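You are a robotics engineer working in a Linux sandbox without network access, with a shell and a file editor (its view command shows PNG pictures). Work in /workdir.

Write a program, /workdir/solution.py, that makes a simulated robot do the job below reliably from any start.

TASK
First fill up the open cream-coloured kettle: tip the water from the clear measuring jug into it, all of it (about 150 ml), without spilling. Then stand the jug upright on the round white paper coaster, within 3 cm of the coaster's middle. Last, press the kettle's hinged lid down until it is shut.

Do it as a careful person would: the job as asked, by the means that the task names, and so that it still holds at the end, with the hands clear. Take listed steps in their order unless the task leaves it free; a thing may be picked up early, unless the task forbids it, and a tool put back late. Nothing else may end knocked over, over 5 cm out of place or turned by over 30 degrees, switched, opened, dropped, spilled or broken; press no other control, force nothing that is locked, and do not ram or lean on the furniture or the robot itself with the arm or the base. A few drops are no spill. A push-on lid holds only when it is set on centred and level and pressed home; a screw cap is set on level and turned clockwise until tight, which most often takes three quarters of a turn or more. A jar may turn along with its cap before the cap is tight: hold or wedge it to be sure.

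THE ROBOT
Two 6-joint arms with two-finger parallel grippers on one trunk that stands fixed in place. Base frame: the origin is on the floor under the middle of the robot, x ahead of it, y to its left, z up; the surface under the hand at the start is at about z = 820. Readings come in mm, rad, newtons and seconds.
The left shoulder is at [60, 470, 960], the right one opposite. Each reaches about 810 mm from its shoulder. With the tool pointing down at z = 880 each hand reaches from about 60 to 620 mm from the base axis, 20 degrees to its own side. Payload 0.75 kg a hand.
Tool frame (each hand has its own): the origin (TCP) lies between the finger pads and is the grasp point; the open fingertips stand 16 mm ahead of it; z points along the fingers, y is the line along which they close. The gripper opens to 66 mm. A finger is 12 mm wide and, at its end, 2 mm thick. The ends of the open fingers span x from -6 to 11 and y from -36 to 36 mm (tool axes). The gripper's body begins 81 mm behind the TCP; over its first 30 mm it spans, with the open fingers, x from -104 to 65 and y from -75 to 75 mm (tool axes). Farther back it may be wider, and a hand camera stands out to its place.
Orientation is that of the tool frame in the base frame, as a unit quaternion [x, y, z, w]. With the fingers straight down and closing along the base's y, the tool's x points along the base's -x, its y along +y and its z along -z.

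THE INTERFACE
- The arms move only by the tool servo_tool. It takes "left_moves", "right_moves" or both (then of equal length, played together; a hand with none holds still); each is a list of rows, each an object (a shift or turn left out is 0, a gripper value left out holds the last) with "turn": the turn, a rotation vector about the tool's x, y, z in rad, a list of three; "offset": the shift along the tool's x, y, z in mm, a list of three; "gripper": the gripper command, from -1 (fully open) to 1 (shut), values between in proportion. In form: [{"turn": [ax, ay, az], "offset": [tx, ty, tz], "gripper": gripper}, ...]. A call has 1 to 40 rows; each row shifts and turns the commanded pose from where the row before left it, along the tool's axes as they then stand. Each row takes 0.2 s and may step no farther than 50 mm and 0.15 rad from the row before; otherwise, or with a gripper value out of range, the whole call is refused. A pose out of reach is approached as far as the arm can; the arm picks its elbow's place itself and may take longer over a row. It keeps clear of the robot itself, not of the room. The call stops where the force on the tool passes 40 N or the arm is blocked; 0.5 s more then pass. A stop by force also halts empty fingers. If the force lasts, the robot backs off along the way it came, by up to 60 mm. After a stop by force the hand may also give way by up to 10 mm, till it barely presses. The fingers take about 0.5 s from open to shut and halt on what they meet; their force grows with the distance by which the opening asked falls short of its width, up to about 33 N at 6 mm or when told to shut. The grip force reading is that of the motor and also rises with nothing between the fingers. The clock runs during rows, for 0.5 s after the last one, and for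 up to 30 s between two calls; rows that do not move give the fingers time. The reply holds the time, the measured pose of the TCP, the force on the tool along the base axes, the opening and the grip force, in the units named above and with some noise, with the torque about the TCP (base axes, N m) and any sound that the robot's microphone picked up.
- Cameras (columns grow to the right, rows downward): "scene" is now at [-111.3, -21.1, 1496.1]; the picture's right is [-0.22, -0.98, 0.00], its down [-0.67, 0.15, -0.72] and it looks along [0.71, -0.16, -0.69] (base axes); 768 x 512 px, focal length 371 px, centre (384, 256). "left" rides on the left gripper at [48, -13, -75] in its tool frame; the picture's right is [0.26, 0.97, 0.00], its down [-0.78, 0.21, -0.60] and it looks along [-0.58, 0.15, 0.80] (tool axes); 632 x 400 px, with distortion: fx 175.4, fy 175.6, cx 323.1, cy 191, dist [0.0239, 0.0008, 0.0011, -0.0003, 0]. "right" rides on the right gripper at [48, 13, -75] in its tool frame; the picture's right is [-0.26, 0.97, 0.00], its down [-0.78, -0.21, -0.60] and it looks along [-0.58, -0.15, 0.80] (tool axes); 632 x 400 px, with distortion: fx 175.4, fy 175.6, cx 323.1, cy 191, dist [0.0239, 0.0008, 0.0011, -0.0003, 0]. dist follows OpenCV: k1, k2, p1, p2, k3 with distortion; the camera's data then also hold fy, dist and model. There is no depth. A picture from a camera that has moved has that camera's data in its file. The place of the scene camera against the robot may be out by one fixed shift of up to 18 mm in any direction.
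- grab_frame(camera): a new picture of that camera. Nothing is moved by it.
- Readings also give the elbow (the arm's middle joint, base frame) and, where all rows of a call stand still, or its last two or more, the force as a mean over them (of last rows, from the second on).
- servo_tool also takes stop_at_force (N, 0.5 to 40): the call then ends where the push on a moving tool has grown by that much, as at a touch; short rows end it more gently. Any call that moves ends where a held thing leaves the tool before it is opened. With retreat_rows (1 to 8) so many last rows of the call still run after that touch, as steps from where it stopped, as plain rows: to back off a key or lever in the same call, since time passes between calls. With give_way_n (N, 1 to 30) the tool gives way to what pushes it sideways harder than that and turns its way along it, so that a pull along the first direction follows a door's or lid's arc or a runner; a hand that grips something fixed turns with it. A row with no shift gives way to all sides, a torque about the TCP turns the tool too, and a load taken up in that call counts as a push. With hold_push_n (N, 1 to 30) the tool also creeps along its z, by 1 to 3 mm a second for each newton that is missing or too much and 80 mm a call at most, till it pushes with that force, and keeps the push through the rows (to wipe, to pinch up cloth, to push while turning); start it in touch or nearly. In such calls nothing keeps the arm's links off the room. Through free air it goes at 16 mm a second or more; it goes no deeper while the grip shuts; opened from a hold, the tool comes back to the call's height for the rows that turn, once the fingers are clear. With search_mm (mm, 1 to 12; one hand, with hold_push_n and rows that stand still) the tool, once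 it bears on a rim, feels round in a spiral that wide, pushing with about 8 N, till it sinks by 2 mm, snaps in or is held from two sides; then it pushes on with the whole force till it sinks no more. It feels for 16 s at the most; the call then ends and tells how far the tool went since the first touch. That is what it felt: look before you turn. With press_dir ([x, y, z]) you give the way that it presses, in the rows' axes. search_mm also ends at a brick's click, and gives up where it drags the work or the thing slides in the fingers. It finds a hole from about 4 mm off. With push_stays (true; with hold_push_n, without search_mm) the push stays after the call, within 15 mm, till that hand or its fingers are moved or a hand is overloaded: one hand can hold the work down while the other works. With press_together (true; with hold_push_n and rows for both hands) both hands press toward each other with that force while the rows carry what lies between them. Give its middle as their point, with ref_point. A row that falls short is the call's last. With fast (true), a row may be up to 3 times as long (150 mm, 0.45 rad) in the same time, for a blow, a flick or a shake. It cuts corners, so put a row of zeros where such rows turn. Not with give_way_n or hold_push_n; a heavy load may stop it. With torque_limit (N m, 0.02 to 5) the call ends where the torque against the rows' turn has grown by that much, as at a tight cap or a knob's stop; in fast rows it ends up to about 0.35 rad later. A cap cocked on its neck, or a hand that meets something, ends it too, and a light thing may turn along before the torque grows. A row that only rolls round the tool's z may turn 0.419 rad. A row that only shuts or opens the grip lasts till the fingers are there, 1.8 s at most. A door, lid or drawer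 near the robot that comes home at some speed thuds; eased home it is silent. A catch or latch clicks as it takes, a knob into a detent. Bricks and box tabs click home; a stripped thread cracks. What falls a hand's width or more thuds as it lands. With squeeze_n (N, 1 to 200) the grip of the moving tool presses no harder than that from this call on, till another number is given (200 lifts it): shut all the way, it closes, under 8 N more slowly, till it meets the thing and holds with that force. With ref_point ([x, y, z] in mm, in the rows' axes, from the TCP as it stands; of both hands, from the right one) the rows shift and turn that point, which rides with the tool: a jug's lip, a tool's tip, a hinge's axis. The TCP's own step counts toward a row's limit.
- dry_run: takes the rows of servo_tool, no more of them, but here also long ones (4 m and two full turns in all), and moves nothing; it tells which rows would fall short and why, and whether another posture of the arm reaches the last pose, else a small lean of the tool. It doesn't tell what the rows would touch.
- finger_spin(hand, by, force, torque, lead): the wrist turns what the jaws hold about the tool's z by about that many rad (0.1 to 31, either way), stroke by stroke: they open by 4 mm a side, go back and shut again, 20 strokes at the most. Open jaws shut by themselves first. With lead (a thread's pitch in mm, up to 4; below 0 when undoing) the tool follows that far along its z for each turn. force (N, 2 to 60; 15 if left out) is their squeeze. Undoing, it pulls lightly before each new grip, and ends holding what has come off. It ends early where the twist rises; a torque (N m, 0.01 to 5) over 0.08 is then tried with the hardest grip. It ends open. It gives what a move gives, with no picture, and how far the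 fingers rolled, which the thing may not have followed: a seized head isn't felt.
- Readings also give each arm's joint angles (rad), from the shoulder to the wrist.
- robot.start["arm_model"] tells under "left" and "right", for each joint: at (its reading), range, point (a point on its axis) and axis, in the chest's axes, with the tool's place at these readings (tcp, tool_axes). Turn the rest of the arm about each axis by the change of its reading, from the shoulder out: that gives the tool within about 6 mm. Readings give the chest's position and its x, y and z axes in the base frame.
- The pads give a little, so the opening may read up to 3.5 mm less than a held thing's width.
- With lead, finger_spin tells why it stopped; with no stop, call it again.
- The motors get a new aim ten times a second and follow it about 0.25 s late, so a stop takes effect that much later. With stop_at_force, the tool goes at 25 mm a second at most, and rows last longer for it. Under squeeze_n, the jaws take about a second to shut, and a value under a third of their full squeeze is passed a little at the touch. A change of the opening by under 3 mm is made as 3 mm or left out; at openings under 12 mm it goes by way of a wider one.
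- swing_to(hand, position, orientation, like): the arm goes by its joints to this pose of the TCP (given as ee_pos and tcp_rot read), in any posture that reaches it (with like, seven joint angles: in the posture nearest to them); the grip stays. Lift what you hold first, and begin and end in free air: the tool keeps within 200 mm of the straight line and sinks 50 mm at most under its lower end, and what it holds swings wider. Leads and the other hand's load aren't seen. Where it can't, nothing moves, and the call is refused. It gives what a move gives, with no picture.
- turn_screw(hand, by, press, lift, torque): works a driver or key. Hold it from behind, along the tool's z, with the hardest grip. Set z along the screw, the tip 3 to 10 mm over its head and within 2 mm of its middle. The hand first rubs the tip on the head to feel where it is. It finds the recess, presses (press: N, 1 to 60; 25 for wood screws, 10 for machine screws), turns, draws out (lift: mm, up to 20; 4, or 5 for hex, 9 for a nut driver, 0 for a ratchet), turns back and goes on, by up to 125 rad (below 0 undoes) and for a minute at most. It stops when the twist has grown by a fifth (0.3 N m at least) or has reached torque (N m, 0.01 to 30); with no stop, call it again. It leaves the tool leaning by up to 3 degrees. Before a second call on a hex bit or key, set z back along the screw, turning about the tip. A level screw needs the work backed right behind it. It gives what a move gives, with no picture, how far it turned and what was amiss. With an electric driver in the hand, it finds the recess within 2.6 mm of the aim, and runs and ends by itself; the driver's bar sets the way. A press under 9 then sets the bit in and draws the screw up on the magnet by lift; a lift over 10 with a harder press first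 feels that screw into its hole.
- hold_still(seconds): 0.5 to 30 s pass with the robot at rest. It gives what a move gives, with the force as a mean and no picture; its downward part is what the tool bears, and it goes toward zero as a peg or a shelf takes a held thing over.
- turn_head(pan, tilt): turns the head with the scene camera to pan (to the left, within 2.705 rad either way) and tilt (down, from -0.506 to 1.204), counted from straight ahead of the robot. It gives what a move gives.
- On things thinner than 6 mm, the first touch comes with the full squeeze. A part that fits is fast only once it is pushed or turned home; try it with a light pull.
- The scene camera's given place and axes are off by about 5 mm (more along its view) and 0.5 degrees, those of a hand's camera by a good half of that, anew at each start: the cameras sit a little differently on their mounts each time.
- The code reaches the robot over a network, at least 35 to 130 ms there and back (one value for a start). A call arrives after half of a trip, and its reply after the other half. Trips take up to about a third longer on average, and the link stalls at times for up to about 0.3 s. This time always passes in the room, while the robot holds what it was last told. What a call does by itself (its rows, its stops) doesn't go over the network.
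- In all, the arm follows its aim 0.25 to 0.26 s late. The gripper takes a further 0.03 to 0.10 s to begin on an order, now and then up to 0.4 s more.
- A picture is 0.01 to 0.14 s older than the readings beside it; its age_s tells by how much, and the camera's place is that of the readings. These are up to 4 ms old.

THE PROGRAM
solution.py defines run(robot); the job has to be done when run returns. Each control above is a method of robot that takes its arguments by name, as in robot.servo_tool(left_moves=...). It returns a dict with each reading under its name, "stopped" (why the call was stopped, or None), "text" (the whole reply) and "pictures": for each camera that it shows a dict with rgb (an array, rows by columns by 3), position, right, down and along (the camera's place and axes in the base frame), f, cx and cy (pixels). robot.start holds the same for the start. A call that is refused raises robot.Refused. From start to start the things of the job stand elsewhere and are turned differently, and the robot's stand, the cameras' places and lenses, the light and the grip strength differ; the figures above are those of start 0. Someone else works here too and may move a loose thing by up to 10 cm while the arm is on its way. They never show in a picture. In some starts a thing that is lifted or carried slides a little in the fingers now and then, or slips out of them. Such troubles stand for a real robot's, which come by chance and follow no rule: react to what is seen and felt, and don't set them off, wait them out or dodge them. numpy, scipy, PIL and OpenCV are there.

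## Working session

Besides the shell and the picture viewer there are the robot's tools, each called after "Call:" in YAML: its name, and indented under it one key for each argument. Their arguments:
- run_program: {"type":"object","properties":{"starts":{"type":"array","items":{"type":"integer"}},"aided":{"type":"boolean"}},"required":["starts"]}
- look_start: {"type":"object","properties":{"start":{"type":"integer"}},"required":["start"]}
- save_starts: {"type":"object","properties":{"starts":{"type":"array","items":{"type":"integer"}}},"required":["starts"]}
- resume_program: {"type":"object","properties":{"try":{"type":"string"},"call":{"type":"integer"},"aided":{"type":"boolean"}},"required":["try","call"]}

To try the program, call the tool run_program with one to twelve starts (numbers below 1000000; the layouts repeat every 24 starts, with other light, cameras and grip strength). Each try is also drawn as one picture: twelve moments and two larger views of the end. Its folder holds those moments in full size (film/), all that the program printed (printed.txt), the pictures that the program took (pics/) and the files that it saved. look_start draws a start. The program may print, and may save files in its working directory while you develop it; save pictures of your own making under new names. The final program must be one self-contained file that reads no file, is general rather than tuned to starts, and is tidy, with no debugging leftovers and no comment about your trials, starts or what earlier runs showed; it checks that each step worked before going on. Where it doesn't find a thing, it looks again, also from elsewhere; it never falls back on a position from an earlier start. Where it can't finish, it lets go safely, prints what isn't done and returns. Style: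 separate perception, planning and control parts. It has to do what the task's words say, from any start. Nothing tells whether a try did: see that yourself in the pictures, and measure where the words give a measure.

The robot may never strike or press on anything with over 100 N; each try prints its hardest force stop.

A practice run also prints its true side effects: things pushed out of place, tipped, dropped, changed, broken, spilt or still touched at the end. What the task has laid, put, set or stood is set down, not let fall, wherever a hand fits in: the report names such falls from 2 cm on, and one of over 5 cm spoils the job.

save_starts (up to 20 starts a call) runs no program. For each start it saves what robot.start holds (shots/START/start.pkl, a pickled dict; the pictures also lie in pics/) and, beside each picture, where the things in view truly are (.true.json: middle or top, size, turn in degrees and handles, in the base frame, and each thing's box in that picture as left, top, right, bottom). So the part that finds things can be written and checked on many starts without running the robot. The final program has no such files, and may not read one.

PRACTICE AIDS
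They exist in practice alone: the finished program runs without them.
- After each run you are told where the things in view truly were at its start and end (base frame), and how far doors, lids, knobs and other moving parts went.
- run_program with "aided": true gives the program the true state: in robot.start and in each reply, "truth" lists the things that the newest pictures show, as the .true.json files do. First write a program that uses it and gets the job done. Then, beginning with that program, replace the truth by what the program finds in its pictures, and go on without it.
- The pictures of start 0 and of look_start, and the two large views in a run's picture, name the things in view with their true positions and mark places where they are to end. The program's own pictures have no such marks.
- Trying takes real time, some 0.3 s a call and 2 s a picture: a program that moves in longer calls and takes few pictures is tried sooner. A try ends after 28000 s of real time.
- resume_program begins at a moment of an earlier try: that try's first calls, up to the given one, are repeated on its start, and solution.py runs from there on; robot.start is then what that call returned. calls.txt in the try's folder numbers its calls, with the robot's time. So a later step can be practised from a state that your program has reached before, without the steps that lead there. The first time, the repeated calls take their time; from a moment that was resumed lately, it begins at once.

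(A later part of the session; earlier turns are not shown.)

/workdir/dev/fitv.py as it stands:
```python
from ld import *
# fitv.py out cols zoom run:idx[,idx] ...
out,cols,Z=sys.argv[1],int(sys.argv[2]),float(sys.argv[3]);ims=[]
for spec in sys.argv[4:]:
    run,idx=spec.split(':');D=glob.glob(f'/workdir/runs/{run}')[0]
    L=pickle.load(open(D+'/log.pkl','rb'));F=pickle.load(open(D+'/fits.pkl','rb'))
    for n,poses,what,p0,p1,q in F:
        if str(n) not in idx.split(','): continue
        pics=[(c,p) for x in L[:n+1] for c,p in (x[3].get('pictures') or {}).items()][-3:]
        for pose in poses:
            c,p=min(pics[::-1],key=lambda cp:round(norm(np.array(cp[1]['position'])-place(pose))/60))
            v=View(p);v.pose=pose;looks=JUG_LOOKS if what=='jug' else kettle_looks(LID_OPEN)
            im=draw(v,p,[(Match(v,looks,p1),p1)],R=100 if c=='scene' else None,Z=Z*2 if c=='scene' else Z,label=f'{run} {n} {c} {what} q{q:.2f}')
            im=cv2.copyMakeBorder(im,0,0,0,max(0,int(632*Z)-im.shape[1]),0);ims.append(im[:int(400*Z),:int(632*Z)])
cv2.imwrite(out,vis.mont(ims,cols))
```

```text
    86 world K [464.0, -90.0, 74.0] J [554.0, 174.0, -93.0] C [554.0, 171.0, 0.0]  TRUE [455.0, -93.0, 75.0] [538.0, 171.0, -94.0] [542.0, 169.0]
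      87 follow right err [0.8, 0.7, 6.3, 0.1, -1.0, -0.3] lag [-4.0, -2.0, 10.0] F [16.0, 8.0, 8.0] w 0.0
      88 follow right err [-0.1, -1.9, 1.4, 0.1, -0.2, 0.3] lag [-0.0, 1.0, -1.0] F [2.0, 2.0, 7.0] w 0.0
      89 follow right err [1.3, 0.4, 0.1, -0.0, 0.0, 0.3] lag [-2.0, 1.0, -1.0] F [-4.0, -4.0, 2.0] w 0.0
     NOTE 90 None ['heard: click']
      90 play right z 1041.2 lag [-2.0, 1.0, -0.0] F [8.0, 5.0, 11.0] w 0.0
      91 follow right err [0.5, 0.3, 0.6, -0.5, -0.3, -0.0] lag [-1.0, -1.0, 2.0] F [-20.0, -18.0, -14.0] w 0.0
[91 t162.9] travel ('right', [300.0, -470.0, 1158.0], [-0.01, -0.0, -1.0])
      92 follow right err [0.7, 1.7, 3.1, -0.1, -0.8, 0.2] lag [-4.0, -2.0, 1.0] F [10.0, -1.0, 6.0] w 65.7
Done: shut the lid

start 9: the program ran to its end; ended at 128 s after 66 calls; force stops 0; side effects: none; picture: runs/011_start9/film.png
truly, at the start (base frame, mm): measuring jug middle [404.0, 164.0, 892.0], turned -90.0 degrees; kettle middle [342.0, -118.0, 918.0], turned -50.0 degrees; right coaster top [566.0, 258.0, 820.0], turned 165.0 degrees; kettle lid middle [357.0, -134.0, 1076.0], turned to 81.8 degrees (shut 0.0, open 82.0); cleaning cloth middle [347.0, 398.0, 823.0], its own corners [[237.0, 513.0, 823.0], [231.0, 295.0, 823.0], [451.0, 288.0, 823.0], [457.0, 506.0, 823.0]], 100% lying open; mug middle [530.0, 490.0, 867.0], turned -20.0 degrees; mirror cloth middle [347.0, 658.0, 823.0], its own corners [[237.0, 773.0, 823.0], [230.0, 556.0, 823.0], [450.0, 548.0, 823.0], [457.0, 765.0, 823.0]], 100% lying open; kettle switch middle [284.0, -199.0, 842.0], turned to 0.0 degrees (shut 0.0, open 14.0); spent reed middle [650.0, -452.0, 917.0], turned -90.0 degrees
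truly, at the end (base frame, mm): measuring jug middle [555.0, 252.0, 893.0], turned 178.0 degrees; kettle middle [342.0, -118.0, 918.0], turned -50.0 degrees; right coaster top [566.0, 255.0, 820.0], turned 166.0 degrees; kettle lid middle [325.0, -96.0, 1019.0], turned to -0.0 degrees (shut 0.0, open 82.0); cleaning cloth middle [347.0, 398.0, 823.0], its own corners [[237.0, 513.0, 823.0], [231.0, 295.0, 823.0], [451.0, 288.0, 823.0], [457.0, 506.0, 823.0]], 100% lying open; mug middle [530.0, 490.0, 867.0], turned -20.0 degrees; mirror cloth middle [347.0, 658.0, 823.0], its own corners [[237.0, 773.0, 823.0], [230.0, 556.0, 823.0], [450.0, 548.0, 823.0], [457.0, 765.0, 823.0]], 100% lying open; kettle switch middle [284.0, -199.0, 842.0], turned to 0.0 degrees (shut 0.0, open 14.0); spent reed middle [650.0, -452.0, 917.0], turned -90.0 degrees
truly, parts that move: kettle lid turns from 0 (shut) to 82 (open) degrees: 81.8 at the start, -0 to 81.8 on the way, -0 at the end; kettle switch turns from 0 (shut) to 14 (open) degrees: 0 at the start, 0 to 0 on the way, 0 at the end; small spray bottle trigger turns from 0 (shut) to 20 (open) degrees: -0 at the start, -0 to -0 on the way, -0 at the end; top linen drawer slides from 0 (shut) to 360 (open) mm: 0 at the start, 0 to 0 on the way, 0 at the end; hair dryer switch slides from 0 (shut) to 16 (open) mm: -0 at the start, -0 to -0 on the way, -0 at the end; make-up mirror arm turns from 0 (shut) to 60 (open) degrees: 60 at the start, 60 to 60 on the way, 60 at the end; make-up mirror turns from 0 (shut) to 35 (open) degrees: -0 at the start, -0 to -0 on the way, -0 at the end
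ag [1.0, 1.0, 4.0] F [-12.0, 2.0, 2.0] w 3.9
[47 t86.6] touch_down 
      48 follow left err [0.7, -0.2, 2.5, -0.0, -0.2, -0.2] lag [0.0, 1.0, 0.0] F [-5.0, 2.0, 4.0] w 3.9
      49 play left z 926.5 lag [0.0, 2.0, -3.0] F [-8.0, 1.0, 7.0] w 3.9
[49 t89.5] let_go 
      50 play left z 924.7 lag [-0.0, 2.0, -1.0] F [-6.0, 0.0, 4.0] w 29.9
[50 t91.1] withdraw 
      51 follow left err [-0.0, -1.3, -2.4, -0.3, 0.3, 0.2] lag [-0.0, 3.0, 16.0] F [-4.0, -2.0, -8.0] w 29.9
[51 t93.5] travel ('left', [300.0, 470.0, 1158.0], [-0.01, 0.0, -1.0])
      52 follow left err [1.3, -1.6, -4.0, -0.2, 0.2, -0.7] lag [-5.0, 2.0, 8.0] F [1.0, -1.0, -9.0] w 66.0
[52 t98.7] stand_jug_on_coaster 
    53 world K [324.0, -86.0, 130.0] J [576.0, 266.0, -3.0] C [570.0, 269.0, 0.0]  TRUE [322.0, -94.0, 130.0] [566.0, 252.0, -2.0] [566.0, 258.0]
Done: stand the jug on the coaster
[53 t98.7] shut_lid 
[53 t98.7] travel ('right', [452.0, -307.0, 977.0], [-0.37, 0.63, -0.68])
      54 follow right err [-1.3, 0.2, 1.1, -0.5, 0.0, 0.0] lag [1.0, -0.0, 1.0] F [-17.0, 0.0, -2.0] w 66.0
    55 world K [324.0, -86.0, 130.0] J [577.0, 266.0, -3.0] C [570.0, 269.0, 0.0]  TRUE [322.0, -94.0, 130.0] [566.0, 252.0, -2.0] [566.0, 258.0]
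      56 locate kettle x1 q0.67 [0.7, -11.4, 7.2, 3.4, -1.9, 1.2]
[56 t105.0] travel ('right', [364.0, -180.0, 1153.0], [-0.1, 0.18, -0.98])
      57 follow right err [1.7, -0.6, -3.2, -0.4, 0.2, -0.2] lag [-7.0, -3.0, 16.0] F [1.0, 0.0, -8.0] w 0.0
    58 world K [324.0, -86.0, 130.0] J [577.0, 266.0, -3.0] C [570.0, 269.0, 0.0]  TRUE [322.0, -94.0, 130.0] [566.0, 252.0, -2.0] [566.0, 258.0]
      59 follow right err [-2.2, -0.9, 7.0, 0.1, -0.7, -0.0] lag [-4.0, -1.0, 9.0] F [13.0, 8.0, 6.0] w 0.0
      60 follow right err [1.4, -0.9, -0.3, 0.2, -0.5, 0.2] lag [-2.0, 2.0, 1.0] F [3.0, 4.0, 6.0] w 0.0
      61 follow right err [0.9, -0.2, 1.4, 0.1, -0.2, 0.0] lag [-3.0, 2.0, -0.0] F [1.0, 1.0, 6.0] w 0.0
      62 play right z 1044.6 lag [-3.0, 1.0, -1.0] F [2.0, 1.0, 7.0] w 0.0
      63 play right z 1040.0 lag [-3.0, 1.0, -1.0] F [4.0, 3.0, 11.0] w 0.0
     NOTE 64 None ['heard: click']
      64 play right z 1037.1 lag [-3.0, 1.0, -4.0] F [6.0, 6.0, 17.0] w 0.0
      65 follow right err [1.5, -1.0, -0.2, -0.3, -0.4, 0.2] lag [-2.0, 0.0, 2.0] F [-9.0, -14.0, -12.0] w 0.0
[65 t122.8] travel ('right', [300.0, -470.0, 1158.0], [-0.01, 0.0, -1.0])
      66 follow right err [1.0, 1.8, 2.9, -0.1, -0.6, 0.2] lag [-5.0, -2.0, 1.0] F [11.0, 2.0, 8.0] w 66.0
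Done: shut the lid

start 12: the program ran to its end; ended at 203 s after 116 calls; force stops 0; side effects: none; picture: runs/011_start12/film.png
truly, at the start (base frame, mm): measuring jug middle [452.0, 130.0, 892.0], turned -90.0 degrees; kettle middle [543.0, -237.0, 918.0], turned -49.0 degrees; right coaster top [735.0, 217.0, 820.0], turned 141.0 degrees; kettle lid middle [557.0, -253.0, 1076.0], turned to 81.8 degrees (shut 0.0, open 82.0); make-up mirror arm middle [582.0, 632.0, 1380.0], turned to 60.0 degrees (shut 0.0, open 60.0); kettle switch middle [486.0, -318.0, 842.0], turned to 0.0 degrees (shut 0.0, open 14.0); cleaning cloth middle [497.0, 348.0, 823.0], its own corners [[387.0, 463.0, 823.0], [381.0, 245.0, 823.0], [601.0, 238.0, 823.0], [607.0, 456.0, 823.0]], 100% lying open; mirror cloth middle [497.0, 608.0, 823.0], its own corners [[387.0, 723.0, 823.0], [380.0, 506.0, 823.0], [600.0, 498.0, 823.0], [607.0, 715.0, 823.0]], 100% lying open
truly, at the end (base frame, mm): measuring jug middle [736.0, 210.0, 893.0], turned -159.0 degrees; kettle middle [543.0, -237.0, 918.0], turned -49.0 degrees; right coaster top [735.0, 217.0, 820.0], turned 141.0 degrees; kettle lid middle [525.0, -215.0, 1019.0], turned to -0.0 degrees (shut 0.0, open 82.0); make-up mirror arm middle [582.0, 632.0, 1380.0], turned to 60.0 degrees (shut 0.0, open 60.0); kettle switch middle [486.0, -318.0, 842.0], turned to 0.0 degrees (shut 0.0, open 14.0); cleaning cloth middle [497.0, 348.0, 823.0], its own corners [[387.0, 463.0, 823.0], [381.0, 245.0, 823.0], [601.0, 238.0, 823.0], [607.0, 456.0, 823.0]], 100% lying open; mirror cloth middle [497.0, 608.0, 823.0], its own corners [[387.0, 723.0, 823.0], [380.0, 506.0, 823.0], [600.0, 498.0, 823.0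], [607.0, 715.0, 823.0]], 100% lying open
truly, parts that move: kettle lid turns from 0 (shut) to 82 (open) degrees: 81.8 at the start, -0 to 81.8 on the way, -0 at the end; make-up mirror arm turns from 0 (shut) to 60 (open) degrees: 60 at the start, 60 to 60 on the way, 60 at the end; kettle switch turns from 0 (shut) to 14 (open) degrees: 0 at the start, 0 to 0 on the way, 0 at the end; top linen drawer slides from 0 (shut) to 360 (open) mm: 0 at the start, 0 to 0 on the way, 0 at the end; small spray bottle trigger turns from 0 (shut) to 20 (open) degrees: -0 at the start, -0 to -0 on the way, -0 at the end; hair dryer switch slides from 0 (shut) to 16 (open) mm: -0 at the start, -0 to -0 on the way, -0 at the end
, 5.0] w 5.9
      99 play left z 921.2 lag [-1.0, 0.0, -4.0] F [-8.0, 2.0, 8.0] w 5.9
[99 t169.1] let_go 
      100 play left z 918.0 lag [-1.0, 0.0, -1.0] F [4.0, -1.0, 4.0] w 29.6
[100 t170.7] withdraw 
      101 follow left err [0.2, -0.4, 5.7, -0.2, -0.4, 0.1] lag [-1.0, 0.0, 21.0] F [22.0, -4.0, -7.0] w 29.6
[101 t173.1] travel ('left', [300.0, 470.0, 1158.0], [-0.01, -0.0, -1.0])
      102 follow left err [0.0, -0.5, 3.0, -0.2, -0.9, -0.2] lag [-4.0, 1.0, 1.0] F [12.0, -0.0, 9.0] w 65.9
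[102 t178.1] stand_jug_on_coaster 
    103 world K [532.0, -217.0, 132.0] J [754.0, 210.0, 21.0] C [740.0, 210.0, 0.0]  TRUE [522.0, -213.0, 131.0] [747.0, 214.0, 21.0] [735.0, 217.0]
Done: stand the jug on the coaster
[103 t178.1] shut_lid 
[103 t178.1] travel ('right', [469.0, -280.0, 1180.0], [0.23, 0.23, -0.95])
      104 follow right err [-3.9, 0.6, 0.8, -0.3, -0.1, 0.1] lag [3.0, -1.0, 1.0] F [-19.0, -7.0, -16.0] w 65.9
    105 world K [532.0, -217.0, 132.0] J [755.0, 211.0, 22.0] C [740.0, 210.0, 0.0]  TRUE [522.0, -213.0, 131.0] [747.0, 214.0, 21.0] [735.0, 217.0]
      106 locate kettle x1 q0.58 [-3.1, 7.2, -6.5, -1.9, -0.6, 1.3]
[106 t182.1] travel ('right', [568.0, -311.0, 1152.0], [0.3, 0.3, -0.91])
      107 follow right err [-1.8, 0.6, 1.3, 0.1, -0.2, -0.1] lag [1.0, -1.0, 2.0] F [-25.0, -6.0, -19.0] w 0.0
    108 world K [532.0, -217.0, 132.0] J [756.0, 211.0, 22.0] C [740.0, 210.0, 0.0]  TRUE [522.0, -213.0, 131.0] [747.0, 214.0, 21.0] [735.0, 217.0]
      109 follow right err [-0.5, -1.6, 8.2, -0.2, -0.5, 0.2] lag [-6.0, -1.0, 18.0] F [27.0, 7.0, 12.0] w 0.0
      110 play right z 1107.8 lag [0.0, 1.0, -2.0] F [-4.0, -0.0, 2.0] w 0.0
      110 follow right err [-0.2, -0.5, 0.7, 0.0, -0.2, 0.2] lag [0.0, 1.0, -2.0] F [-4.0, -0.0, 2.0] w 0.0
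      111 follow right err [0.5, 0.2, 1.8, -0.1, -0.4, 0.1] lag [-4.0, -1.0, 14.0] F [20.0, 9.0, 6.0] w 0.0
      112 follow right err [1.3, -1.9, 4.4, 0.3, -0.5, -0.4] lag [-2.0, 2.0, -4.0] F [10.0, 2.0, 14.0] w 0.0
      113 play right z 1050.5 lag [-2.0, 2.0, -9.0] F [9.0, 3.0, 18.0] w 0.0
     NOTE 114 None ['heard: click']
      114 play right z 1048.2 lag [-2.0, 2.0, -12.0] F [6.0, -0.0, 18.0] w 0.0
      115 follow right err [-2.0, -0.9, 2.0, -0.3, -0.2, 0.2] lag [1.0, 0.0, 0.0] F [-18.0, -9.0, -12.0] w 0.0
[115 t199.2] travel ('right', [300.0, -470.0, 1158.0], [-0.01, -0.0, -1.0])
      116 follow right err [-0.4, -0.2, -1.5, -0.2, 0.1, 0.3] lag [-3.0, 0.0, 6.0] F [2.0, 1.0, -9.0] w 65.5
Done: shut the lid

start 14: the program ran to its end; ended at 158 s after 92 calls; force stops 0; side effects: none; picture: runs/011_start14/film.png
truly, at the start (base frame, mm): measuring jug middle [519.0, 83.0, 892.0], turned -90.0 degrees; kettle middle [355.0, -161.0, 918.0], turned -115.0 degrees; right coaster top [664.0, 221.0, 820.0], turned -77.0 degrees; kettle lid middle [346.0, -181.0, 1076.0], turned to 81.8 degrees (shut 0.0, open 82.0); make-up mirror arm middle [482.0, 632.0, 1380.0], turned to 60.0 degrees (shut 0.0, open 60.0); cleaning cloth middle [397.0, 348.0, 823.0], its own corners [[287.0, 463.0, 823.0], [281.0, 245.0, 823.0], [501.0, 238.0, 823.0], [507.0, 456.0, 823.0]], 100% lying open; mirror cloth middle [397.0, 608.0, 823.0], its own corners [[287.0, 723.0, 823.0], [280.0, 506.0, 823.0], [500.0, 498.0, 823.0], [507.0, 715.0, 823.0]], 100% lying open; mug middle [580.0, 440.0, 867.0], turned -20.0 degrees; make-up mirror middle [533.0, 602.0, 1480.0], turned to -0.0 degrees (shut 0.0, open 35.0)
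truly, at the end (base frame, mm): measuring jug middle [666.0, 230.0, 893.0], turned 91.0 degrees; kettle middle [354.0, -161.0, 918.0], turned -115.0 degrees; right coaster top [664.0, 221.0, 820.0], turned -77.0 degrees; kettle lid middle [367.0, -136.0, 1019.0], turned to -0.0 degrees (shut 0.0, open 82.0); make-up mirror arm middle [482.0, 632.0, 1380.0], turned to 60.0 degrees (shut 0.0, open 60.0); cleaning cloth middle [397.0, 348.0, 823.0], its own corners [[287.0, 463.0, 823.0], [281.0, 245.0, 823.0], [501.0, 238.0, 823.0], [507.0, 456.0, 823.0]], 100% lying open; mirror cloth middle [397.0, 608.0, 823.0], its own corners [[287.0, 723.0, 823.0], [280.0, 506.0, 823.0], [500.0, 498.0, 823.0], [507.0, 715.0, 823.0]], 100% lying open; mug middle [580.0, 440.0, 867.0], turned -20.0 degrees; make-up mirror middle [533.0, 602.0, 1480.0], turned to -0.0 degrees (shut 0.0, open 35.0)
truly, parts that move: kettle lid turns from 0 (shut) to 82 (open) degrees: 81.8 at the start, -0 to 81.8 on the way, -0 at the end; make-up mirror arm turns from 0 (shut) to 60 (open) degrees: 60 at the start, 60 to 60 on the way, 60 at the end; make-up mirror turns from 0 (shut) to 35 (open) degrees: -0 at the start, -0 to -0 on the way, -0 at the end; kettle switch turns from 0 (shut) to 14 (open) degrees: 0 at the start, 0 to 0 on the way, 0 at the end; top linen drawer slides from 0 (shut) to 360 (open) mm: 0 at the start, 0 to 0 on the way, 0 at the end; small spray bottle trigger turns from 0 (shut) to 20 (open) degrees: -0 at the start, -0 to -0 on the way, -0 at the end; hair dryer switch slides from 0 (shut) to 16 (open) mm: -0 at the start, -0 to -0 on the way, -0 at the end
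own 
      75 follow left err [-0.7, 1.1, -2.2, 0.0, 0.2, 0.2] lag [-1.0, 1.0, 3.0] F [-3.0, 1.0, 5.0] w 6.1
      76 play left z 918.1 lag [-1.0, 1.0, -1.0] F [-6.0, 2.0, 7.0] w 6.1
      77 play left z 917.5 lag [-1.0, 0.0, -6.0] F [-8.0, 3.0, 9.0] w 6.1
[77 t121.2] let_go 
      78 play left z 917.7 lag [-1.0, 1.0, -6.0] F [-1.0, 1.0, -0.0] w 30.2
[78 t123.6] withdraw 
      79 follow left err [2.2, 0.5, 4.4, -0.0, -0.7, -0.1] lag [-3.0, -0.0, 18.0] F [13.0, -5.0, -9.0] w 30.2
[79 t125.9] travel ('left', [300.0, 470.0, 1158.0], [-0.01, 0.0, -1.0])
      80 follow left err [0.7, -0.3, -2.0, 0.2, -0.1, 0.2] lag [-4.0, 0.0, 6.0] F [4.0, -1.0, -4.0] w 65.9
[80 t131.9] stand_jug_on_coaster 
    81 world K [362.0, -137.0, 65.0] J [661.0, 214.0, -89.0] C [661.0, 217.0, 0.0]  TRUE [368.0, -132.0, 65.0] [666.0, 219.0, -89.0] [664.0, 221.0]
Done: stand the jug on the coaster
[81 t131.9] shut_lid 
[81 t131.9] travel ('right', [438.0, -268.0, 1028.0], [-0.33, 0.57, -0.75])
      82 follow right err [-0.9, -1.3, 0.1, -0.6, -0.0, 0.1] lag [1.0, 1.0, 2.0] F [-18.0, -2.0, -6.0] w 65.9
    83 world K [362.0, -137.0, 65.0] J [661.0, 214.0, -89.0] C [661.0, 217.0, 0.0]  TRUE [368.0, -132.0, 65.0] [666.0, 219.0, -89.0] [664.0, 221.0]
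      84 locate kettle x1 q0.34 [-5.6, 30.8, -15.1, -0.7, -1.4, -0.2]
[84 t137.9] travel ('right', [351.0, -237.0, 1153.0], [-0.1, 0.18, -0.98])
      85 follow right err [0.7, -1.8, -0.5, -0.7, -0.2, -0.1] lag [-1.0, 1.0, 2.0] F [-13.0, -11.0, -14.0] w 0.0
    86 world K [362.0, -137.0, 65.0] J [662.0, 214.0, -89.0] C [661.0, 217.0, 0.0]  TRUE [368.0, -132.0, 65.0] [666.0, 219.0, -89.0] [664.0, 221.0]
      87 follow right err [-2.7, -0.8, 10.4, 1.1, -1.4, -0.2] lag [-1.0, 0.0, 1.0] F [6.0, 3.0, 8.0] w 0.0
      88 play right z 1109.8 lag [-0.0, -0.0, -1.0] F [-3.0, -3.0, -1.0] w 0.0
      88 follow right err [-1.1, 0.4, 1.5, 0.3, -0.1, 0.3] lag [-0.0, -0.0, -1.0] F [-3.0, -3.0, -1.0] w 0.0
      89 follow right err [0.1, -0.9, 1.2, 0.2, 0.1, 0.1] lag [-0.0, 1.0, -2.0] F [5.0, 4.0, 10.0] w 0.0
     NOTE 90 None ['heard: click']
      90 follow right err [0.3, -1.5, 7.7, 0.2, -0.5, -0.1] lag [-1.0, 2.0, -10.0] F [-4.0, -6.0, 11.0] w 0.0
      91 follow right err [0.6, -0.8, -0.5, -0.4, -0.2, 0.1] lag [-1.0, 0.0, 3.0] F [-21.0, -20.0, -17.0] w 0.0
[91 t153.3] travel ('right', [300.0, -469.0, 1158.0], [-0.01, 0.0, -1.0])
      92 follow right err [-0.2, 0.6, 2.2, 0.2, -0.8, 0.2] lag [-3.0, -1.0, 2.0] F [12.0, 1.0, 9.0] w 65.9
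Done: shut the lid
```

```bash
cd /workdir && for s in 0 1 3 5 8 9 12 14; do echo "== $s"; grep -E "TRUE lip|Trouble|NOTE|take |\] pour" runs/011_start$s/printed.txt | cut -c1-150; grep -E "^ +grip " runs/011_start$s/printed.txt | tr -s ' ' | tr '\n' ';'; echo; done
```

```text
== 0
[4 t8.1] take right g[1]
[16 t21.1] pour (-130.0, [25.0, 5.0, 266.0], 20.0)
        TRUE lip [53.0, -68.0, 319.0] believed [52.0, -79.0, 315.0] tip 37.0 40.0
        TRUE lip [53.0, -66.0, 319.0] believed [39.0, -81.0, 316.0] tip 37.0 39.0
        TRUE lip [41.0, 19.0, 269.0] believed [29.0, 8.0, 270.0] tip 43.0 45.0
        TRUE lip [33.0, 19.0, 263.0] believed [26.0, 5.0, 264.0] tip 55.0 56.0
        TRUE lip [41.0, 11.0, 265.0] believed [24.0, 5.0, 265.0] tip 67.0 68.0
        TRUE lip [41.0, 9.0, 267.0] believed [28.0, 4.0, 267.0] tip 77.0 77.0
        TRUE lip [41.0, 7.0, 269.0] believed [28.0, 5.0, 269.0] tip 89.0 89.0
        TRUE lip [39.0, 6.0, 267.0] believed [29.0, 5.0, 268.0] tip 103.0 104.0
[58 t100.3] take left g[1]
     NOTE 86 None ['right hand out of reach, approached as far as the arm can: row 10 (row 10: the arm is stretched; short by 4.0 mm and 0.0 rad)']
     NOTE 92 None ['heard: click']
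 grip [-92.1, -9.7, 98.8] w 5.9; grip [-92.3, -10.9, 99.8] w 6.3; grip [-92.6, -16.1, 96.0] w 3.8; grip [-91.9, -22.2, 96.1] w 2.4; grip [-94.4, -4.1, 101.3] w 6.6; grip [-94.1, -4.8, 100.4] w 6.6; grip [-93.7, -6.7, 102.1] w 6.6;
== 1
[4 t8.6] take right g[1]
[20 t24.8] pour (160.0, [15.0, -5.0, 238.0], 29.0)
        TRUE lip [1.0, -101.0, 283.0] believed [0.0, -86.0, 275.0] tip 41.0 43.0
        TRUE lip [-2.0, -110.0, 286.0] believed [3.0, -96.0, 287.0] tip 40.0 40.0
        TRUE lip [8.0, -20.0, 264.0] believed [10.0, -14.0, 265.0] tip 45.0 46.0
        TRUE lip [14.0, -10.0, 252.0] believed [14.0, -8.0, 253.0] tip 56.0 57.0
        TRUE lip [11.0, -14.0, 244.0] believed [11.0, -7.0, 244.0] tip 66.0 67.0
        TRUE lip [15.0, -8.0, 239.0] believed [14.0, -5.0, 240.0] tip 77.0 77.0
        TRUE lip [15.0, -8.0, 239.0] believed [14.0, -8.0, 238.0] tip 90.0 90.0
        TRUE lip [15.0, -8.0, 242.0] believed [15.0, -7.0, 241.0] tip 103.0 103.0
[63 t113.0] take left g[1]
     NOTE 97 None ['heard: click']
 grip [-90.3, -4.4, 100.5] w 8.1; grip [-90.4, -5.4, 102.4] w 7.8; grip [-90.6, -5.9, 99.9] w 8.1; grip [-91.1, -3.0, 98.6] w 7.6; grip [-90.6, -11.4, 98.0] w 6.2; grip [-91.3, -10.8, 98.3] w 6.2; grip [-92.6, -7.4, 98.6] w 6.2;
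== 3
[4 t8.0] take left g[1]
[15 t20.6] pour (-120.0, [25.0, 10.0, 266.0], 19.0)
        TRUE lip [24.0, -6.0, 338.0] believed [45.0, -29.0, 350.0] tip 38.0 38.0
        TRUE lip [28.0, -8.0, 334.0] believed [29.0, -9.0, 338.0] tip 38.0 38.0
        TRUE lip [24.0, 13.0, 273.0] believed [23.0, 11.0, 275.0] tip 44.0 43.0
        TRUE lip [25.0, 14.0, 260.0] believed [24.0, 12.0, 262.0] tip 57.0 56.0
        TRUE lip [18.0, 17.0, 265.0] believed [21.0, 13.0, 266.0] tip 68.0 68.0
        TRUE lip [22.0, 15.0, 268.0] believed [22.0, 13.0, 269.0] tip 78.0 77.0
        TRUE lip [14.0, 15.0, 269.0] believed [20.0, 13.0, 269.0] tip 90.0 90.0
        TRUE lip [18.0, 14.0, 267.0] believed [20.0, 14.0, 267.0] tip 103.0 103.0
 grip [-91.1, -7.8, 97.7] w 6.1; grip [-90.8, -6.5, 96.6] w 6.1; grip [-91.5, -9.4, 96.1] w 6.1; grip [-94.7, -11.9, 96.9] w 3.5;
== 5
[4 t8.0] take left g[1]
[17 t21.5] pour (-110.0, [25.0, 10.0, 266.0], 17.0)
        TRUE lip [39.0, -26.0, 354.0] believed [26.0, -22.0, 341.0] tip 39.0 41.0
        TRUE lip [41.0, -27.0, 355.0] believed [42.0, -28.0, 355.0] tip 39.0 40.0
        TRUE lip [33.0, 3.0, 258.0] believed [29.0, 2.0, 262.0] tip 43.0 44.0
        TRUE lip [23.0, 16.0, 256.0] believed [23.0, 15.0, 257.0] tip 57.0 58.0
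        TRUE lip [20.0, 9.0, 268.0] believed [22.0, 8.0, 267.0] tip 66.0 67.0
        TRUE lip [25.0, 8.0, 265.0] believed [23.0, 9.0, 266.0] tip 77.0 77.0
        TRUE lip [21.0, 11.0, 270.0] believed [14.0, -19.0, 270.0] tip 90.0 90.0
        TRUE lip [-11.0, 34.0, 274.0] believed [29.0, 17.0, 274.0] tip 104.0 104.0
     NOTE 68 None ['heard: click']
 grip [-95.0, -3.4, 98.1] w 5.5; grip [-95.3, -4.1, 100.0] w 5.1; grip [-96.9, -10.3, 96.5] w 3.1; grip [-96.1, -17.5, 94.3] w 2.3;
== 8
[8 t22.1] take right g[1]
[32 t61.8] take left g[9]
[43 t72.0] pour (160.0, [15.0, -5.0, 238.0], 29.0)
        TRUE lip [17.0, 11.0, 361.0] believed [24.0, 7.0, 355.0] tip 42.0 44.0
        TRUE lip [15.0, 9.0, 358.0] believed [11.0, 9.0, 359.0] tip 42.0 43.0
        TRUE lip [14.0, -8.0, 266.0] believed [13.0, -2.0, 266.0] tip 44.0 45.0
        TRUE lip [21.0, -2.0, 243.0] believed [17.0, -5.0, 243.0] tip 56.0 57.0
        TRUE lip [14.0, -4.0, 244.0] believed [12.0, -5.0, 243.0] tip 66.0 67.0
        TRUE lip [15.0, -6.0, 241.0] believed [13.0, -6.0, 241.0] tip 77.0 77.0
        TRUE lip [20.0, 1.0, 237.0] believed [16.0, -5.0, 236.0] tip 90.0 90.0
        TRUE lip [15.0, -2.0, 237.0] believed [14.0, -5.0, 236.0] tip 102.0 103.0
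     NOTE 90 None ['heard: click']
 grip [-95.2, -4.8, 93.4] w 9.3; grip [-95.4, -4.2, 91.4] w 9.3; grip [-96.0, -5.6, 91.2] w 9.3; grip [-88.3, 9.8, 97.8] w 8.4; grip [-88.9, 8.2, 99.0] w 8.7; grip [-88.1, 0.4, 94.4] w 8.4; grip [-88.8, 1.7, 91.0] w 8.1;
== 9
[4 t7.7] take left g[1]
[15 t19.6] pour (-140.0, [20.0, 5.0, 266.0], 24.0)
        TRUE lip [18.0, -76.0, 372.0] believed [6.0, -61.0, 359.0] tip 35.0 36.0
        TRUE lip [19.0, -77.0, 370.0] believed [19.0, -78.0, 375.0] tip 35.0 35.0
        TRUE lip [20.0, 5.0, 257.0] believed [19.0, 4.0, 260.0] tip 44.0 45.0
        TRUE lip [22.0, 9.0, 254.0] believed [22.0, 8.0, 256.0] tip 57.0 57.0
        TRUE lip [17.0, 6.0, 264.0] believed [20.0, 6.0, 264.0] tip 68.0 68.0
        TRUE lip [21.0, -1.0, 266.0] believed [19.0, 3.0, 265.0] tip 77.0 77.0
        TRUE lip [18.0, 3.0, 270.0] believed [19.0, 8.0, 269.0] tip 90.0 91.0
        TRUE lip [17.0, -1.0, 263.0] believed [18.0, 6.0, 263.0] tip 103.0 103.0
     NOTE 64 None ['heard: click']
 grip [-93.9, -1.8, 99.9] w 5.4; grip [-93.2, -1.1, 103.9] w 5.4; grip [-94.7, -5.5, 100.4] w 4.1; grip [-94.7, -6.5, 100.6] w 3.9;
== 12
[4 t8.5] take left g[1]
[28 t51.3] take right g[9]
[40 t64.6] pour (-160.0, [15.0, 5.0, 238.0], 29.0)
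        TRUE lip [81.0, -68.0, 264.0] believed [64.0, -55.0, 260.0] tip 39.0 39.0
        TRUE lip [74.0, -57.0, 263.0] believed [71.0, -55.0, 262.0] tip 39.0 39.0
        TRUE lip [21.0, 4.0, 266.0] believed [18.0, 3.0, 266.0] tip 46.0 45.0
        TRUE lip [16.0, 4.0, 251.0] believed [16.0, 6.0, 252.0] tip 57.0 57.0
        TRUE lip [17.0, -1.0, 244.0] believed [16.0, 4.0, 245.0] tip 68.0 68.0
        TRUE lip [16.0, -2.0, 239.0] believed [18.0, 4.0, 237.0] tip 78.0 78.0
        TRUE lip [15.0, -7.0, 241.0] believed [17.0, 3.0, 240.0] tip 89.0 90.0
        TRUE lip [8.0, -1.0, 242.0] believed [16.0, 0.0, 240.0] tip 102.0 102.0
[83 t150.0] take left g[1]
     NOTE 114 None ['heard: click']
 grip [-94.1, -7.0, 96.0] w 4.3; grip [-94.2, -5.6, 97.0] w 4.3; grip [-93.3, -6.6, 94.9] w 4.3; grip [-94.2, 4.0, 95.2] w 6.2; grip [-95.1, 1.8, 95.5] w 6.2; grip [-94.0, 4.2, 93.7] w 6.2; grip [-94.6, 2.3, 95.1] w 6.2; grip [-92.8, -5.6, 95.5] w 5.9; grip [-93.2, -3.4, 96.2] w 5.9; grip [-93.2, -3.7, 95.9] w 5.9;
== 14
[4 t8.0] take left g[37]
[28 t45.1] take left g[8]
[42 t59.4] pour (170.0, [15.0, -5.0, 238.0], 31.0)
        TRUE lip [33.0, -31.0, 356.0] believed [23.0, -20.0, 362.0] tip 45.0 43.0
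        TRUE lip [34.0, -18.0, 356.0] believed [31.0, -7.0, 367.0] tip 45.0 44.0
        TRUE lip [17.0, -22.0, 247.0] believed [17.0, -16.0, 254.0] tip 46.0 46.0
        TRUE lip [14.0, -9.0, 242.0] believed [16.0, -4.0, 249.0] tip 56.0 56.0
        TRUE lip [13.0, -12.0, 236.0] believed [15.0, -10.0, 243.0] tip 68.0 68.0
        TRUE lip [13.0, -6.0, 227.0] believed [12.0, -5.0, 235.0] tip 78.0 78.0
        TRUE lip [14.0, -6.0, 234.0] believed [15.0, -4.0, 240.0] tip 90.0 90.0
        TRUE lip [12.0, -5.0, 231.0] believed [13.0, -8.0, 236.0] tip 103.0 103.0
     NOTE 90 None ['heard: click']
 grip [26.2, 46.8, 130.0] w 2.9; grip [28.0, 47.1, 129.4] w 2.9; grip [28.4, 47.9, 128.5] w 2.9; grip [-95.7, 7.8, 98.5] w 6.5; grip [-95.5, 5.2, 97.1] w 6.5; grip [-95.6, 1.7, 96.3] w 6.5; grip [-97.5, 3.2, 96.8] w 6.1;
```

```bash
cd /workdir && ls runs/011_start3/pics | tail -22 | grep png; grep -n "world" runs/011_start3/printed.txt | cut -c1-200
```

```text
053_left.png
054_scene.png
066_scene.png
069_scene.png
071_scene.png
073_scene.png
075_scene.png
077_scene.png
079_scene.png
081_scene.png
083_scene.png
2:    1 world K [369.0, -29.0, 108.0] J [341.0, 197.0, 91.0] C [587.0, 271.0, 0.0] CHANGED TRUE [367.0, -43.0, 108.0] [337.0, 182.0, 90.0] [585.0, 259.0]
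6:    3 world K [369.0, -29.0, 108.0] J [340.0, 197.0, 91.0] C [587.0, 271.0, 0.0]  TRUE [367.0, -43.0, 108.0] [337.0, 182.0, 90.0] [585.0, 259.0]
23:    15 world K [358.0, -40.0, 108.0] J None C [582.0, 260.0, 0.0]  TRUE [367.0, -43.0, 108.0] [335.0, 180.0, 92.0] [585.0, 259.0]
30:    18 world K [356.0, -39.0, 108.0] J None C [576.0, 261.0, 0.0]  TRUE [367.0, -43.0, 108.0] [265.0, -8.0, 1.0] [585.0, 259.0]
33:    20 world K [357.0, -39.0, 108.0] J None C [576.0, 262.0, 0.0]  TRUE [367.0, -43.0, 108.0] [265.0, -7.0, 1.0] [585.0, 259.0]
38:    23 world K [357.0, -39.0, 108.0] J None C [576.0, 262.0, 0.0]  TRUE [367.0, -43.0, 108.0] [250.0, 1.0, -19.0] [585.0, 259.0]
43:    26 world K [357.0, -39.0, 108.0] J None C [577.0, 265.0, 0.0]  TRUE [367.0, -43.0, 108.0] [254.0, 3.0, -23.0] [585.0, 259.0]
48:    29 world K [357.0, -39.0, 108.0] J None C [577.0, 260.0, 0.0]  TRUE [367.0, -43.0, 108.0] [262.0, -4.0, -30.0] [585.0, 259.0]
53:    32 world K [357.0, -39.0, 108.0] J None C [577.0, 260.0, 0.0]  TRUE [367.0, -43.0, 108.0] [270.0, -6.0, -44.0] [585.0, 259.0]
58:    35 world K [357.0, -39.0, 108.0] J None C [577.0, 260.0, 0.0]  TRUE [367.0, -43.0, 108.0] [278.0, -14.0, -105.0] [585.0, 259.0]
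63:    39 world K [357.0, -39.0, 108.0] J None C [577.0, 260.0, 0.0]  TRUE [367.0, -43.0, 108.0] [290.0, -11.0, -162.0] [585.0, 259.0]
72:    43 world K [357.0, -39.0, 108.0] J None C [577.0, 260.0, 0.0]  TRUE [367.0, -43.0, 108.0] [259.0, 21.0, -12.0] [585.0, 259.0]
79:    46 world K [358.0, -40.0, 108.0] J None C [577.0, 260.0, 0.0]  TRUE [367.0, -43.0, 108.0] [573.0, 259.0, -4.0] [585.0, 259.0]
95:    55 world K [358.0, -40.0, 108.0] J [580.0, 258.0, -1.0] C [577.0, 260.0, 0.0]  TRUE [367.0, -43.0, 108.0] [582.0, 255.0, -0.0] [584.0, 258.0]
100:    57 world K [359.0, -42.0, -0.0] J [579.0, 258.0, -1.0] C [577.0, 260.0, 0.0] CHANGED TRUE [367.0, -43.0, 108.0] [582.0, 255.0, -0.0] [584.0, 258.0]
104:    59 world K [358.0, -40.0, 108.0] J [579.0, 258.0, -1.0] C [577.0, 260.0, 0.0] CHANGED TRUE [367.0, -43.0, 108.0] [582.0, 255.0, -0.0] [584.0, 258.0]
108:    61 world K [359.0, -42.0, 0.0] J [579.0, 258.0, -1.0] C [577.0, 260.0, 0.0] CHANGED TRUE [367.0, -43.0, 108.0] [582.0, 255.0, -0.0] [584.0, 258.0]
112:    63 world K [358.0, -40.0, 108.0] J [579.0, 258.0, -1.0] C [577.0, 260.0, 0.0] CHANGED TRUE [367.0, -43.0, 108.0] [582.0, 255.0, -0.0] [584.0, 258.0]
116:    65 world K [359.0, -42.0, 0.0] J [579.0, 258.0, -1.0] C [577.0, 260.0, 0.0] CHANGED TRUE [367.0, -43.0, 108.0] [582.0, 255.0, -0.0] [584.0, 258.0]
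120:    67 world K [358.0, -40.0, 108.0] J [579.0, 258.0, -1.0] C [577.0, 260.0, 0.0] CHANGED TRUE [367.0, -43.0, 108.0] [582.0, 255.0, -0.0] [584.0, 258.0]
124:    69 world K [359.0, -42.0, -0.0] J [579.0, 258.0, -1.0] C [577.0, 260.0, 0.0] CHANGED TRUE [367.0, -43.0, 108.0] [582.0, 255.0, -0.0] [584.0, 258.0]
128:    71 world K [358.0, -40.0, 108.0] J [579.0, 258.0, -1.0] C [577.0, 260.0, 0.0] CHANGED TRUE [367.0, -43.0, 108.0] [582.0, 255.0, -0.0] [584.0, 258.0]
```

```bash
cd /workdir && sed -n 22,75p runs/011_start0/printed.txt | cut -c1-190; echo; grep -E "locate|TRUE lip" runs/011_start5/printed.txt | sed -n 9,40p
```

```text
        grip [-92.3, -10.9, 99.8] w 6.3
        TRUE jug-belief [6.4, -7.0, 3.6, 1.8, 0.3, 0.4] z 35.3 tilt 2.0
    16 world K [438.0, -150.0, -169.0] J None C [654.0, 218.0, 0.0]  TRUE [444.0, -153.0, -169.0] [368.0, 156.0, 90.0] [661.0, 212.0]
[16 t21.1] pour (-130.0, [25.0, 5.0, 266.0], 20.0)
[16 t21.1] carry 
      17 follow right err [-1.7, 5.2, -2.7, -0.6, 0.4, 0.5] lag [-0.0, -11.0, 10.0] F [5.0, 17.0, 2.0] w 3.8
      18 locate jug x1 q0.65 [-3.5, 4.3, 3.1, 0.9, 4.1, -0.5]
        grip [-92.6, -16.1, 96.0] w 3.8
        TRUE lip [53.0, -68.0, 319.0] believed [52.0, -79.0, 315.0] tip 37.0 40.0
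    19 world K [436.0, -151.0, -169.0] J None C [652.0, 217.0, 0.0]  TRUE [444.0, -153.0, -169.0] [335.0, -186.0, 70.0] [661.0, 212.0]
[19 t27.2] travel ('left', [473.0, 44.0, 1064.0], [-0.24, -0.91, 0.34])
      20 follow left err [0.4, 1.3, -1.0, 0.7, -0.5, 0.3] lag [-1.0, -1.0, 4.0] F [-18.0, 9.0, 4.0] w 66.1
    21 world K [436.0, -152.0, -168.0] J None C [652.0, 217.0, 0.0]  TRUE [444.0, -153.0, -169.0] [335.0, -187.0, 70.0] [661.0, 212.0]
      22 locate kettle x1 q0.68 [9.9, 5.0, 7.2, -1.0, 0.7, 1.2]
      22 locate jug x2 q0.39 [6.5, 5.8, -0.9, 0.4, -1.5, -2.0]
        TRUE lip [53.0, -66.0, 319.0] believed [39.0, -81.0, 316.0] tip 37.0 39.0
      23 follow right err [-0.1, -1.5, 1.4, 0.3, 0.4, -0.4] lag [-1.0, -7.0, 8.0] F [4.0, 16.0, -0.0] w 3.8
    24 world K [437.0, -151.0, -169.0] J None C [652.0, 217.0, 0.0]  TRUE [444.0, -153.0, -169.0] [358.0, -267.0, 63.0] [661.0, 212.0]
      25 locate kettle x1 q0.70 [2.8, -0.3, -0.2, -0.1, 0.3, -0.5]
      25 locate jug x2 q0.49 [-2.7, -1.3, 1.7, 0.6, 0.1, 0.4]
        TRUE lip [41.0, 19.0, 269.0] believed [29.0, 8.0, 270.0] tip 43.0 45.0
      26 follow right err [-0.2, -0.7, -3.0, -0.1, -0.5, 0.4] lag [2.0, -1.0, 4.0] F [-6.0, -12.0, -8.0] w 3.8
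    27 world K [437.0, -151.0, -169.0] J None C [652.0, 217.0, 0.0]  TRUE [444.0, -153.0, -169.0] [363.0, -260.0, 62.0] [661.0, 212.0]
      28 locate kettle x1 q0.70 [1.0, 0.0, 0.0, 0.0, 0.1, -0.3]
      28 locate jug x2 q0.63 [-0.7, -0.8, -1.4, 1.0, -0.4, 0.2]
        TRUE lip [33.0, 19.0, 263.0] believed [26.0, 5.0, 264.0] tip 55.0 56.0
      29 follow right err [0.5, -0.2, -1.0, 0.2, 0.0, -0.0] lag [2.0, -1.0, 5.0] F [-7.0, -12.0, -9.0] w 3.8
    30 world K [436.0, -151.0, -169.0] J None C [652.0, 217.0, 0.0]  TRUE [444.0, -153.0, -169.0] [368.0, -252.0, 64.0] [661.0, 212.0]
      31 locate kettle x1 q0.68 [-1.4, 0.3, 0.2, -0.0, -0.3, 0.1]
      31 locate jug x2 q0.64 [0.1, -0.1, -0.2, 0.1, -0.3, -0.3]
        TRUE lip [41.0, 11.0, 265.0] believed [24.0, 5.0, 265.0] tip 67.0 68.0
      32 follow right err [0.1, 1.6, 0.7, -0.1, 0.0, -0.1] lag [1.0, -2.0, 4.0] F [-4.0, -11.0, -8.0] w 3.8
    33 world K [436.0, -151.0, -169.0] J None C [652.0, 217.0, 0.0]  TRUE [444.0, -153.0, -169.0] [370.0, -240.0, 69.0] [661.0, 212.0]
      34 locate kettle x1 q0.68 [1.4, 0.4, 0.1, -0.1, 0.3, -0.1]
      34 locate jug x2 q0.47 [-2.1, -1.6, -0.7, 0.9, 0.2, 0.7]
        TRUE lip [41.0, 9.0, 267.0] believed [28.0, 4.0, 267.0] tip 77.0 77.0
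      35 follow right err [0.1, 0.1, 1.2, 0.3, -0.4, 0.1] lag [1.0, -2.0, 3.0] F [-8.0, -15.0, -9.0] w 3.8
    36 world K [436.0, -151.0, -168.0] J None C [652.0, 217.0, 0.0]  TRUE [444.0, -153.0, -169.0] [371.0, -226.0, 124.0] [661.0, 212.0]
      37 locate kettle x1 q0.72 [1.8, -0.3, -0.3, 0.0, 0.3, -0.2]
      37 locate jug x2 q0.45 [-3.1, -2.6, 1.3, 0.4, 0.7, 0.5]
        TRUE lip [41.0, 7.0, 269.0] believed [28.0, 5.0, 269.0] tip 89.0 89.0
      38 follow right err [-0.9, -0.3, 0.6, 0.0, 0.3, -0.0] lag [2.0, -2.0, 3.0] F [-10.0, -20.0, -10.0] w 3.8
    40 world K [436.0, -152.0, -168.0] J None C [652.0, 217.0, 0.0]  TRUE [444.0, -153.0, -169.0] [380.0, -224.0, -126.0] [661.0, 212.0]
      41 locate kettle x1 q0.72 [1.2, -0.9, 0.2, 0.2, -0.0, -0.4]
      41 locate jug x2 q0.63 [-0.4, -0.8, 1.8, -0.3, 1.3, 0.7]
        TRUE lip [39.0, 6.0, 267.0] believed [29.0, 5.0, 268.0] tip 103.0 104.0
      42 follow right err [2.9, -0.5, 3.2, -0.7, 0.1, -0.7] lag [-3.0, -6.0, 6.0] F [6.0, 16.0, 1.0] w 2.8
[42 t64.4] travel ('left', [300.0, 470.0, 1158.0], [-0.01, 0.0, -1.0])
      43 follow left err [1.4, -1.7, 3.2, -0.2, -0.5, 0.1] lag [-5.0, 2.0, 1.0] F [13.0, -1.0, 8.0] w 66.1
Done: fill the kettle
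[43 t69.8] stand_jug_on_coaster 
    44 world K [437.0, -151.0, -169.0] J None C [653.0, 217.0, 0.0]  TRUE [444.0, -153.0, -169.0] [368.0, -255.0, 56.0] [661.0, 212.0]
[44 t69.8] put_aside 
[44 t69.8] put [360.0, 164.0, 90.0]

        TRUE lip [39.0, -26.0, 354.0] believed [26.0, -22.0, 341.0] tip 39.0 41.0
      23 locate kettle x1 q0.65 [-11.8, -5.4, 1.9, 1.9, 0.1, -1.6]
      23 locate jug x2 q0.51 [-2.6, 15.0, 10.9, 1.3, -1.2, 0.6]
        TRUE lip [41.0, -27.0, 355.0] believed [42.0, -28.0, 355.0] tip 39.0 40.0
      26 locate kettle x1 q0.64 [-1.0, 0.3, 0.1, -0.0, -0.1, -0.2]
      26 locate jug x2 q0.52 [-0.0, 5.7, -7.4, 0.7, -0.6, -0.7]
        TRUE lip [33.0, 3.0, 258.0] believed [29.0, 2.0, 262.0] tip 43.0 44.0
      29 locate kettle x1 q0.64 [-0.1, 0.1, -0.2, 0.0, -0.0, -0.0]
      29 locate jug x2 q0.53 [1.2, -2.9, 2.0, -0.0, 0.6, -0.5]
        TRUE lip [23.0, 16.0, 256.0] believed [23.0, 15.0, 257.0] tip 57.0 58.0
      32 locate kettle x1 q0.65 [-0.3, -0.1, 0.0, 0.0, -0.0, 0.0]
      32 locate jug x2 q0.50 [2.3, -2.1, 0.9, 0.8, -0.2, 0.3]
        TRUE lip [20.0, 9.0, 268.0] believed [22.0, 8.0, 267.0] tip 66.0 67.0
      35 locate kettle x1 q0.64 [-0.2, -0.1, -0.3, 0.1, -0.1, -0.0]
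      35 locate jug x2 q0.52 [1.3, -2.1, -1.7, -0.4, -0.8, 0.6]
        TRUE lip [25.0, 8.0, 265.0] believed [23.0, 9.0, 266.0] tip 77.0 77.0
      38 locate kettle x1 q0.40 [1.3, -1.0, -0.1, -0.1, -0.2, 0.3]
      38 locate jug x2 q0.53 [-0.1, -1.6, 0.5, -0.6, -0.3, 0.5]
        TRUE lip [21.0, 11.0, 270.0] believed [14.0, -19.0, 270.0] tip 90.0 90.0
      42 locate kettle x1 q0.40 [0.4, -0.1, -0.2, 0.0, -0.1, 0.3]
      42 locate jug x2 q0.56 [2.3, -5.9, 2.6, -0.2, 0.6, 0.0]
        TRUE lip [-11.0, 34.0, 274.0] believed [29.0, 17.0, 274.0] tip 104.0 104.0
      47 locate jug x1 q0.50 [-1.5, 6.9, 2.6, 2.1, 0.9, -3.9]
      50 locate jug x1 q0.43 [-2.2, 5.5, -3.5, 1.7, -0.4, -0.2]
      61 locate kettle x1 q0.62 [-13.2, -2.9, -2.0, 0.8, 0.4, -2.3]
```

```bash
cd /workdir && grep -E " world" runs/011_start5/printed.txt | cut -c1-150 | sed -n 4,14p; cd dev && python3 fitv.py ../m1.png 3 1.0 011_start0:22,31,37
```

```text
    20 world K [390.0, -127.0, 116.0] J None C [612.0, 183.0, 0.0]  TRUE [376.0, -133.0, 116.0] [282.0, -96.0, 14.0] [596.0, 175.0]
    22 world K [390.0, -127.0, 116.0] J None C [613.0, 182.0, 0.0]  TRUE [376.0, -133.0, 116.0] [282.0, -95.0, 14.0] [596.0, 175.0]
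    25 world K [390.0, -127.0, 116.0] J None C [613.0, 182.0, 0.0]  TRUE [376.0, -133.0, 116.0] [259.0, -119.0, 6.0] [596.0, 175.0]
    28 world K [390.0, -127.0, 116.0] J None C [613.0, 182.0, 0.0]  TRUE [376.0, -133.0, 116.0] [256.0, -128.0, 6.0] [596.0, 175.0]
    31 world K [390.0, -127.0, 116.0] J None C [612.0, 183.0, 0.0]  TRUE [376.0, -133.0, 116.0] [270.0, -126.0, 2.0] [596.0, 175.0]
    34 world K [390.0, -127.0, 116.0] J None C [614.0, 183.0, 0.0]  TRUE [376.0, -133.0, 116.0] [278.0, -125.0, -9.0] [596.0, 175.0]
    37 world K [389.0, -127.0, -167.0] J None C [614.0, 183.0, 0.0] CHANGED TRUE [376.0, -133.0, 116.0] [285.0, -132.0, -84.0] [596.0, 175.0]
    41 world K [389.0, -127.0, -166.0] J None C [614.0, 183.0, 0.0]  TRUE [376.0, -133.0, 116.0] [290.0, -159.0, -152.0] [596.0, 175.0]
    45 world K [389.0, -127.0, -166.0] J None C [614.0, 183.0, 0.0]  TRUE [376.0, -133.0, 116.0] [249.0, -143.0, 4.0] [596.0, 175.0]
    48 world K [390.0, -127.0, 116.0] J None C [614.0, 183.0, 0.0] CHANGED TRUE [376.0, -133.0, 116.0] [595.0, 182.0, 5.0] [596.0, 175.0]
    49 world K [390.0, -127.0, 116.0] J None C [614.0, 183.0, 0.0]  TRUE [376.0, -133.0, 116.0] [595.0, 182.0, 5.0] [596.0, 175.0]
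```

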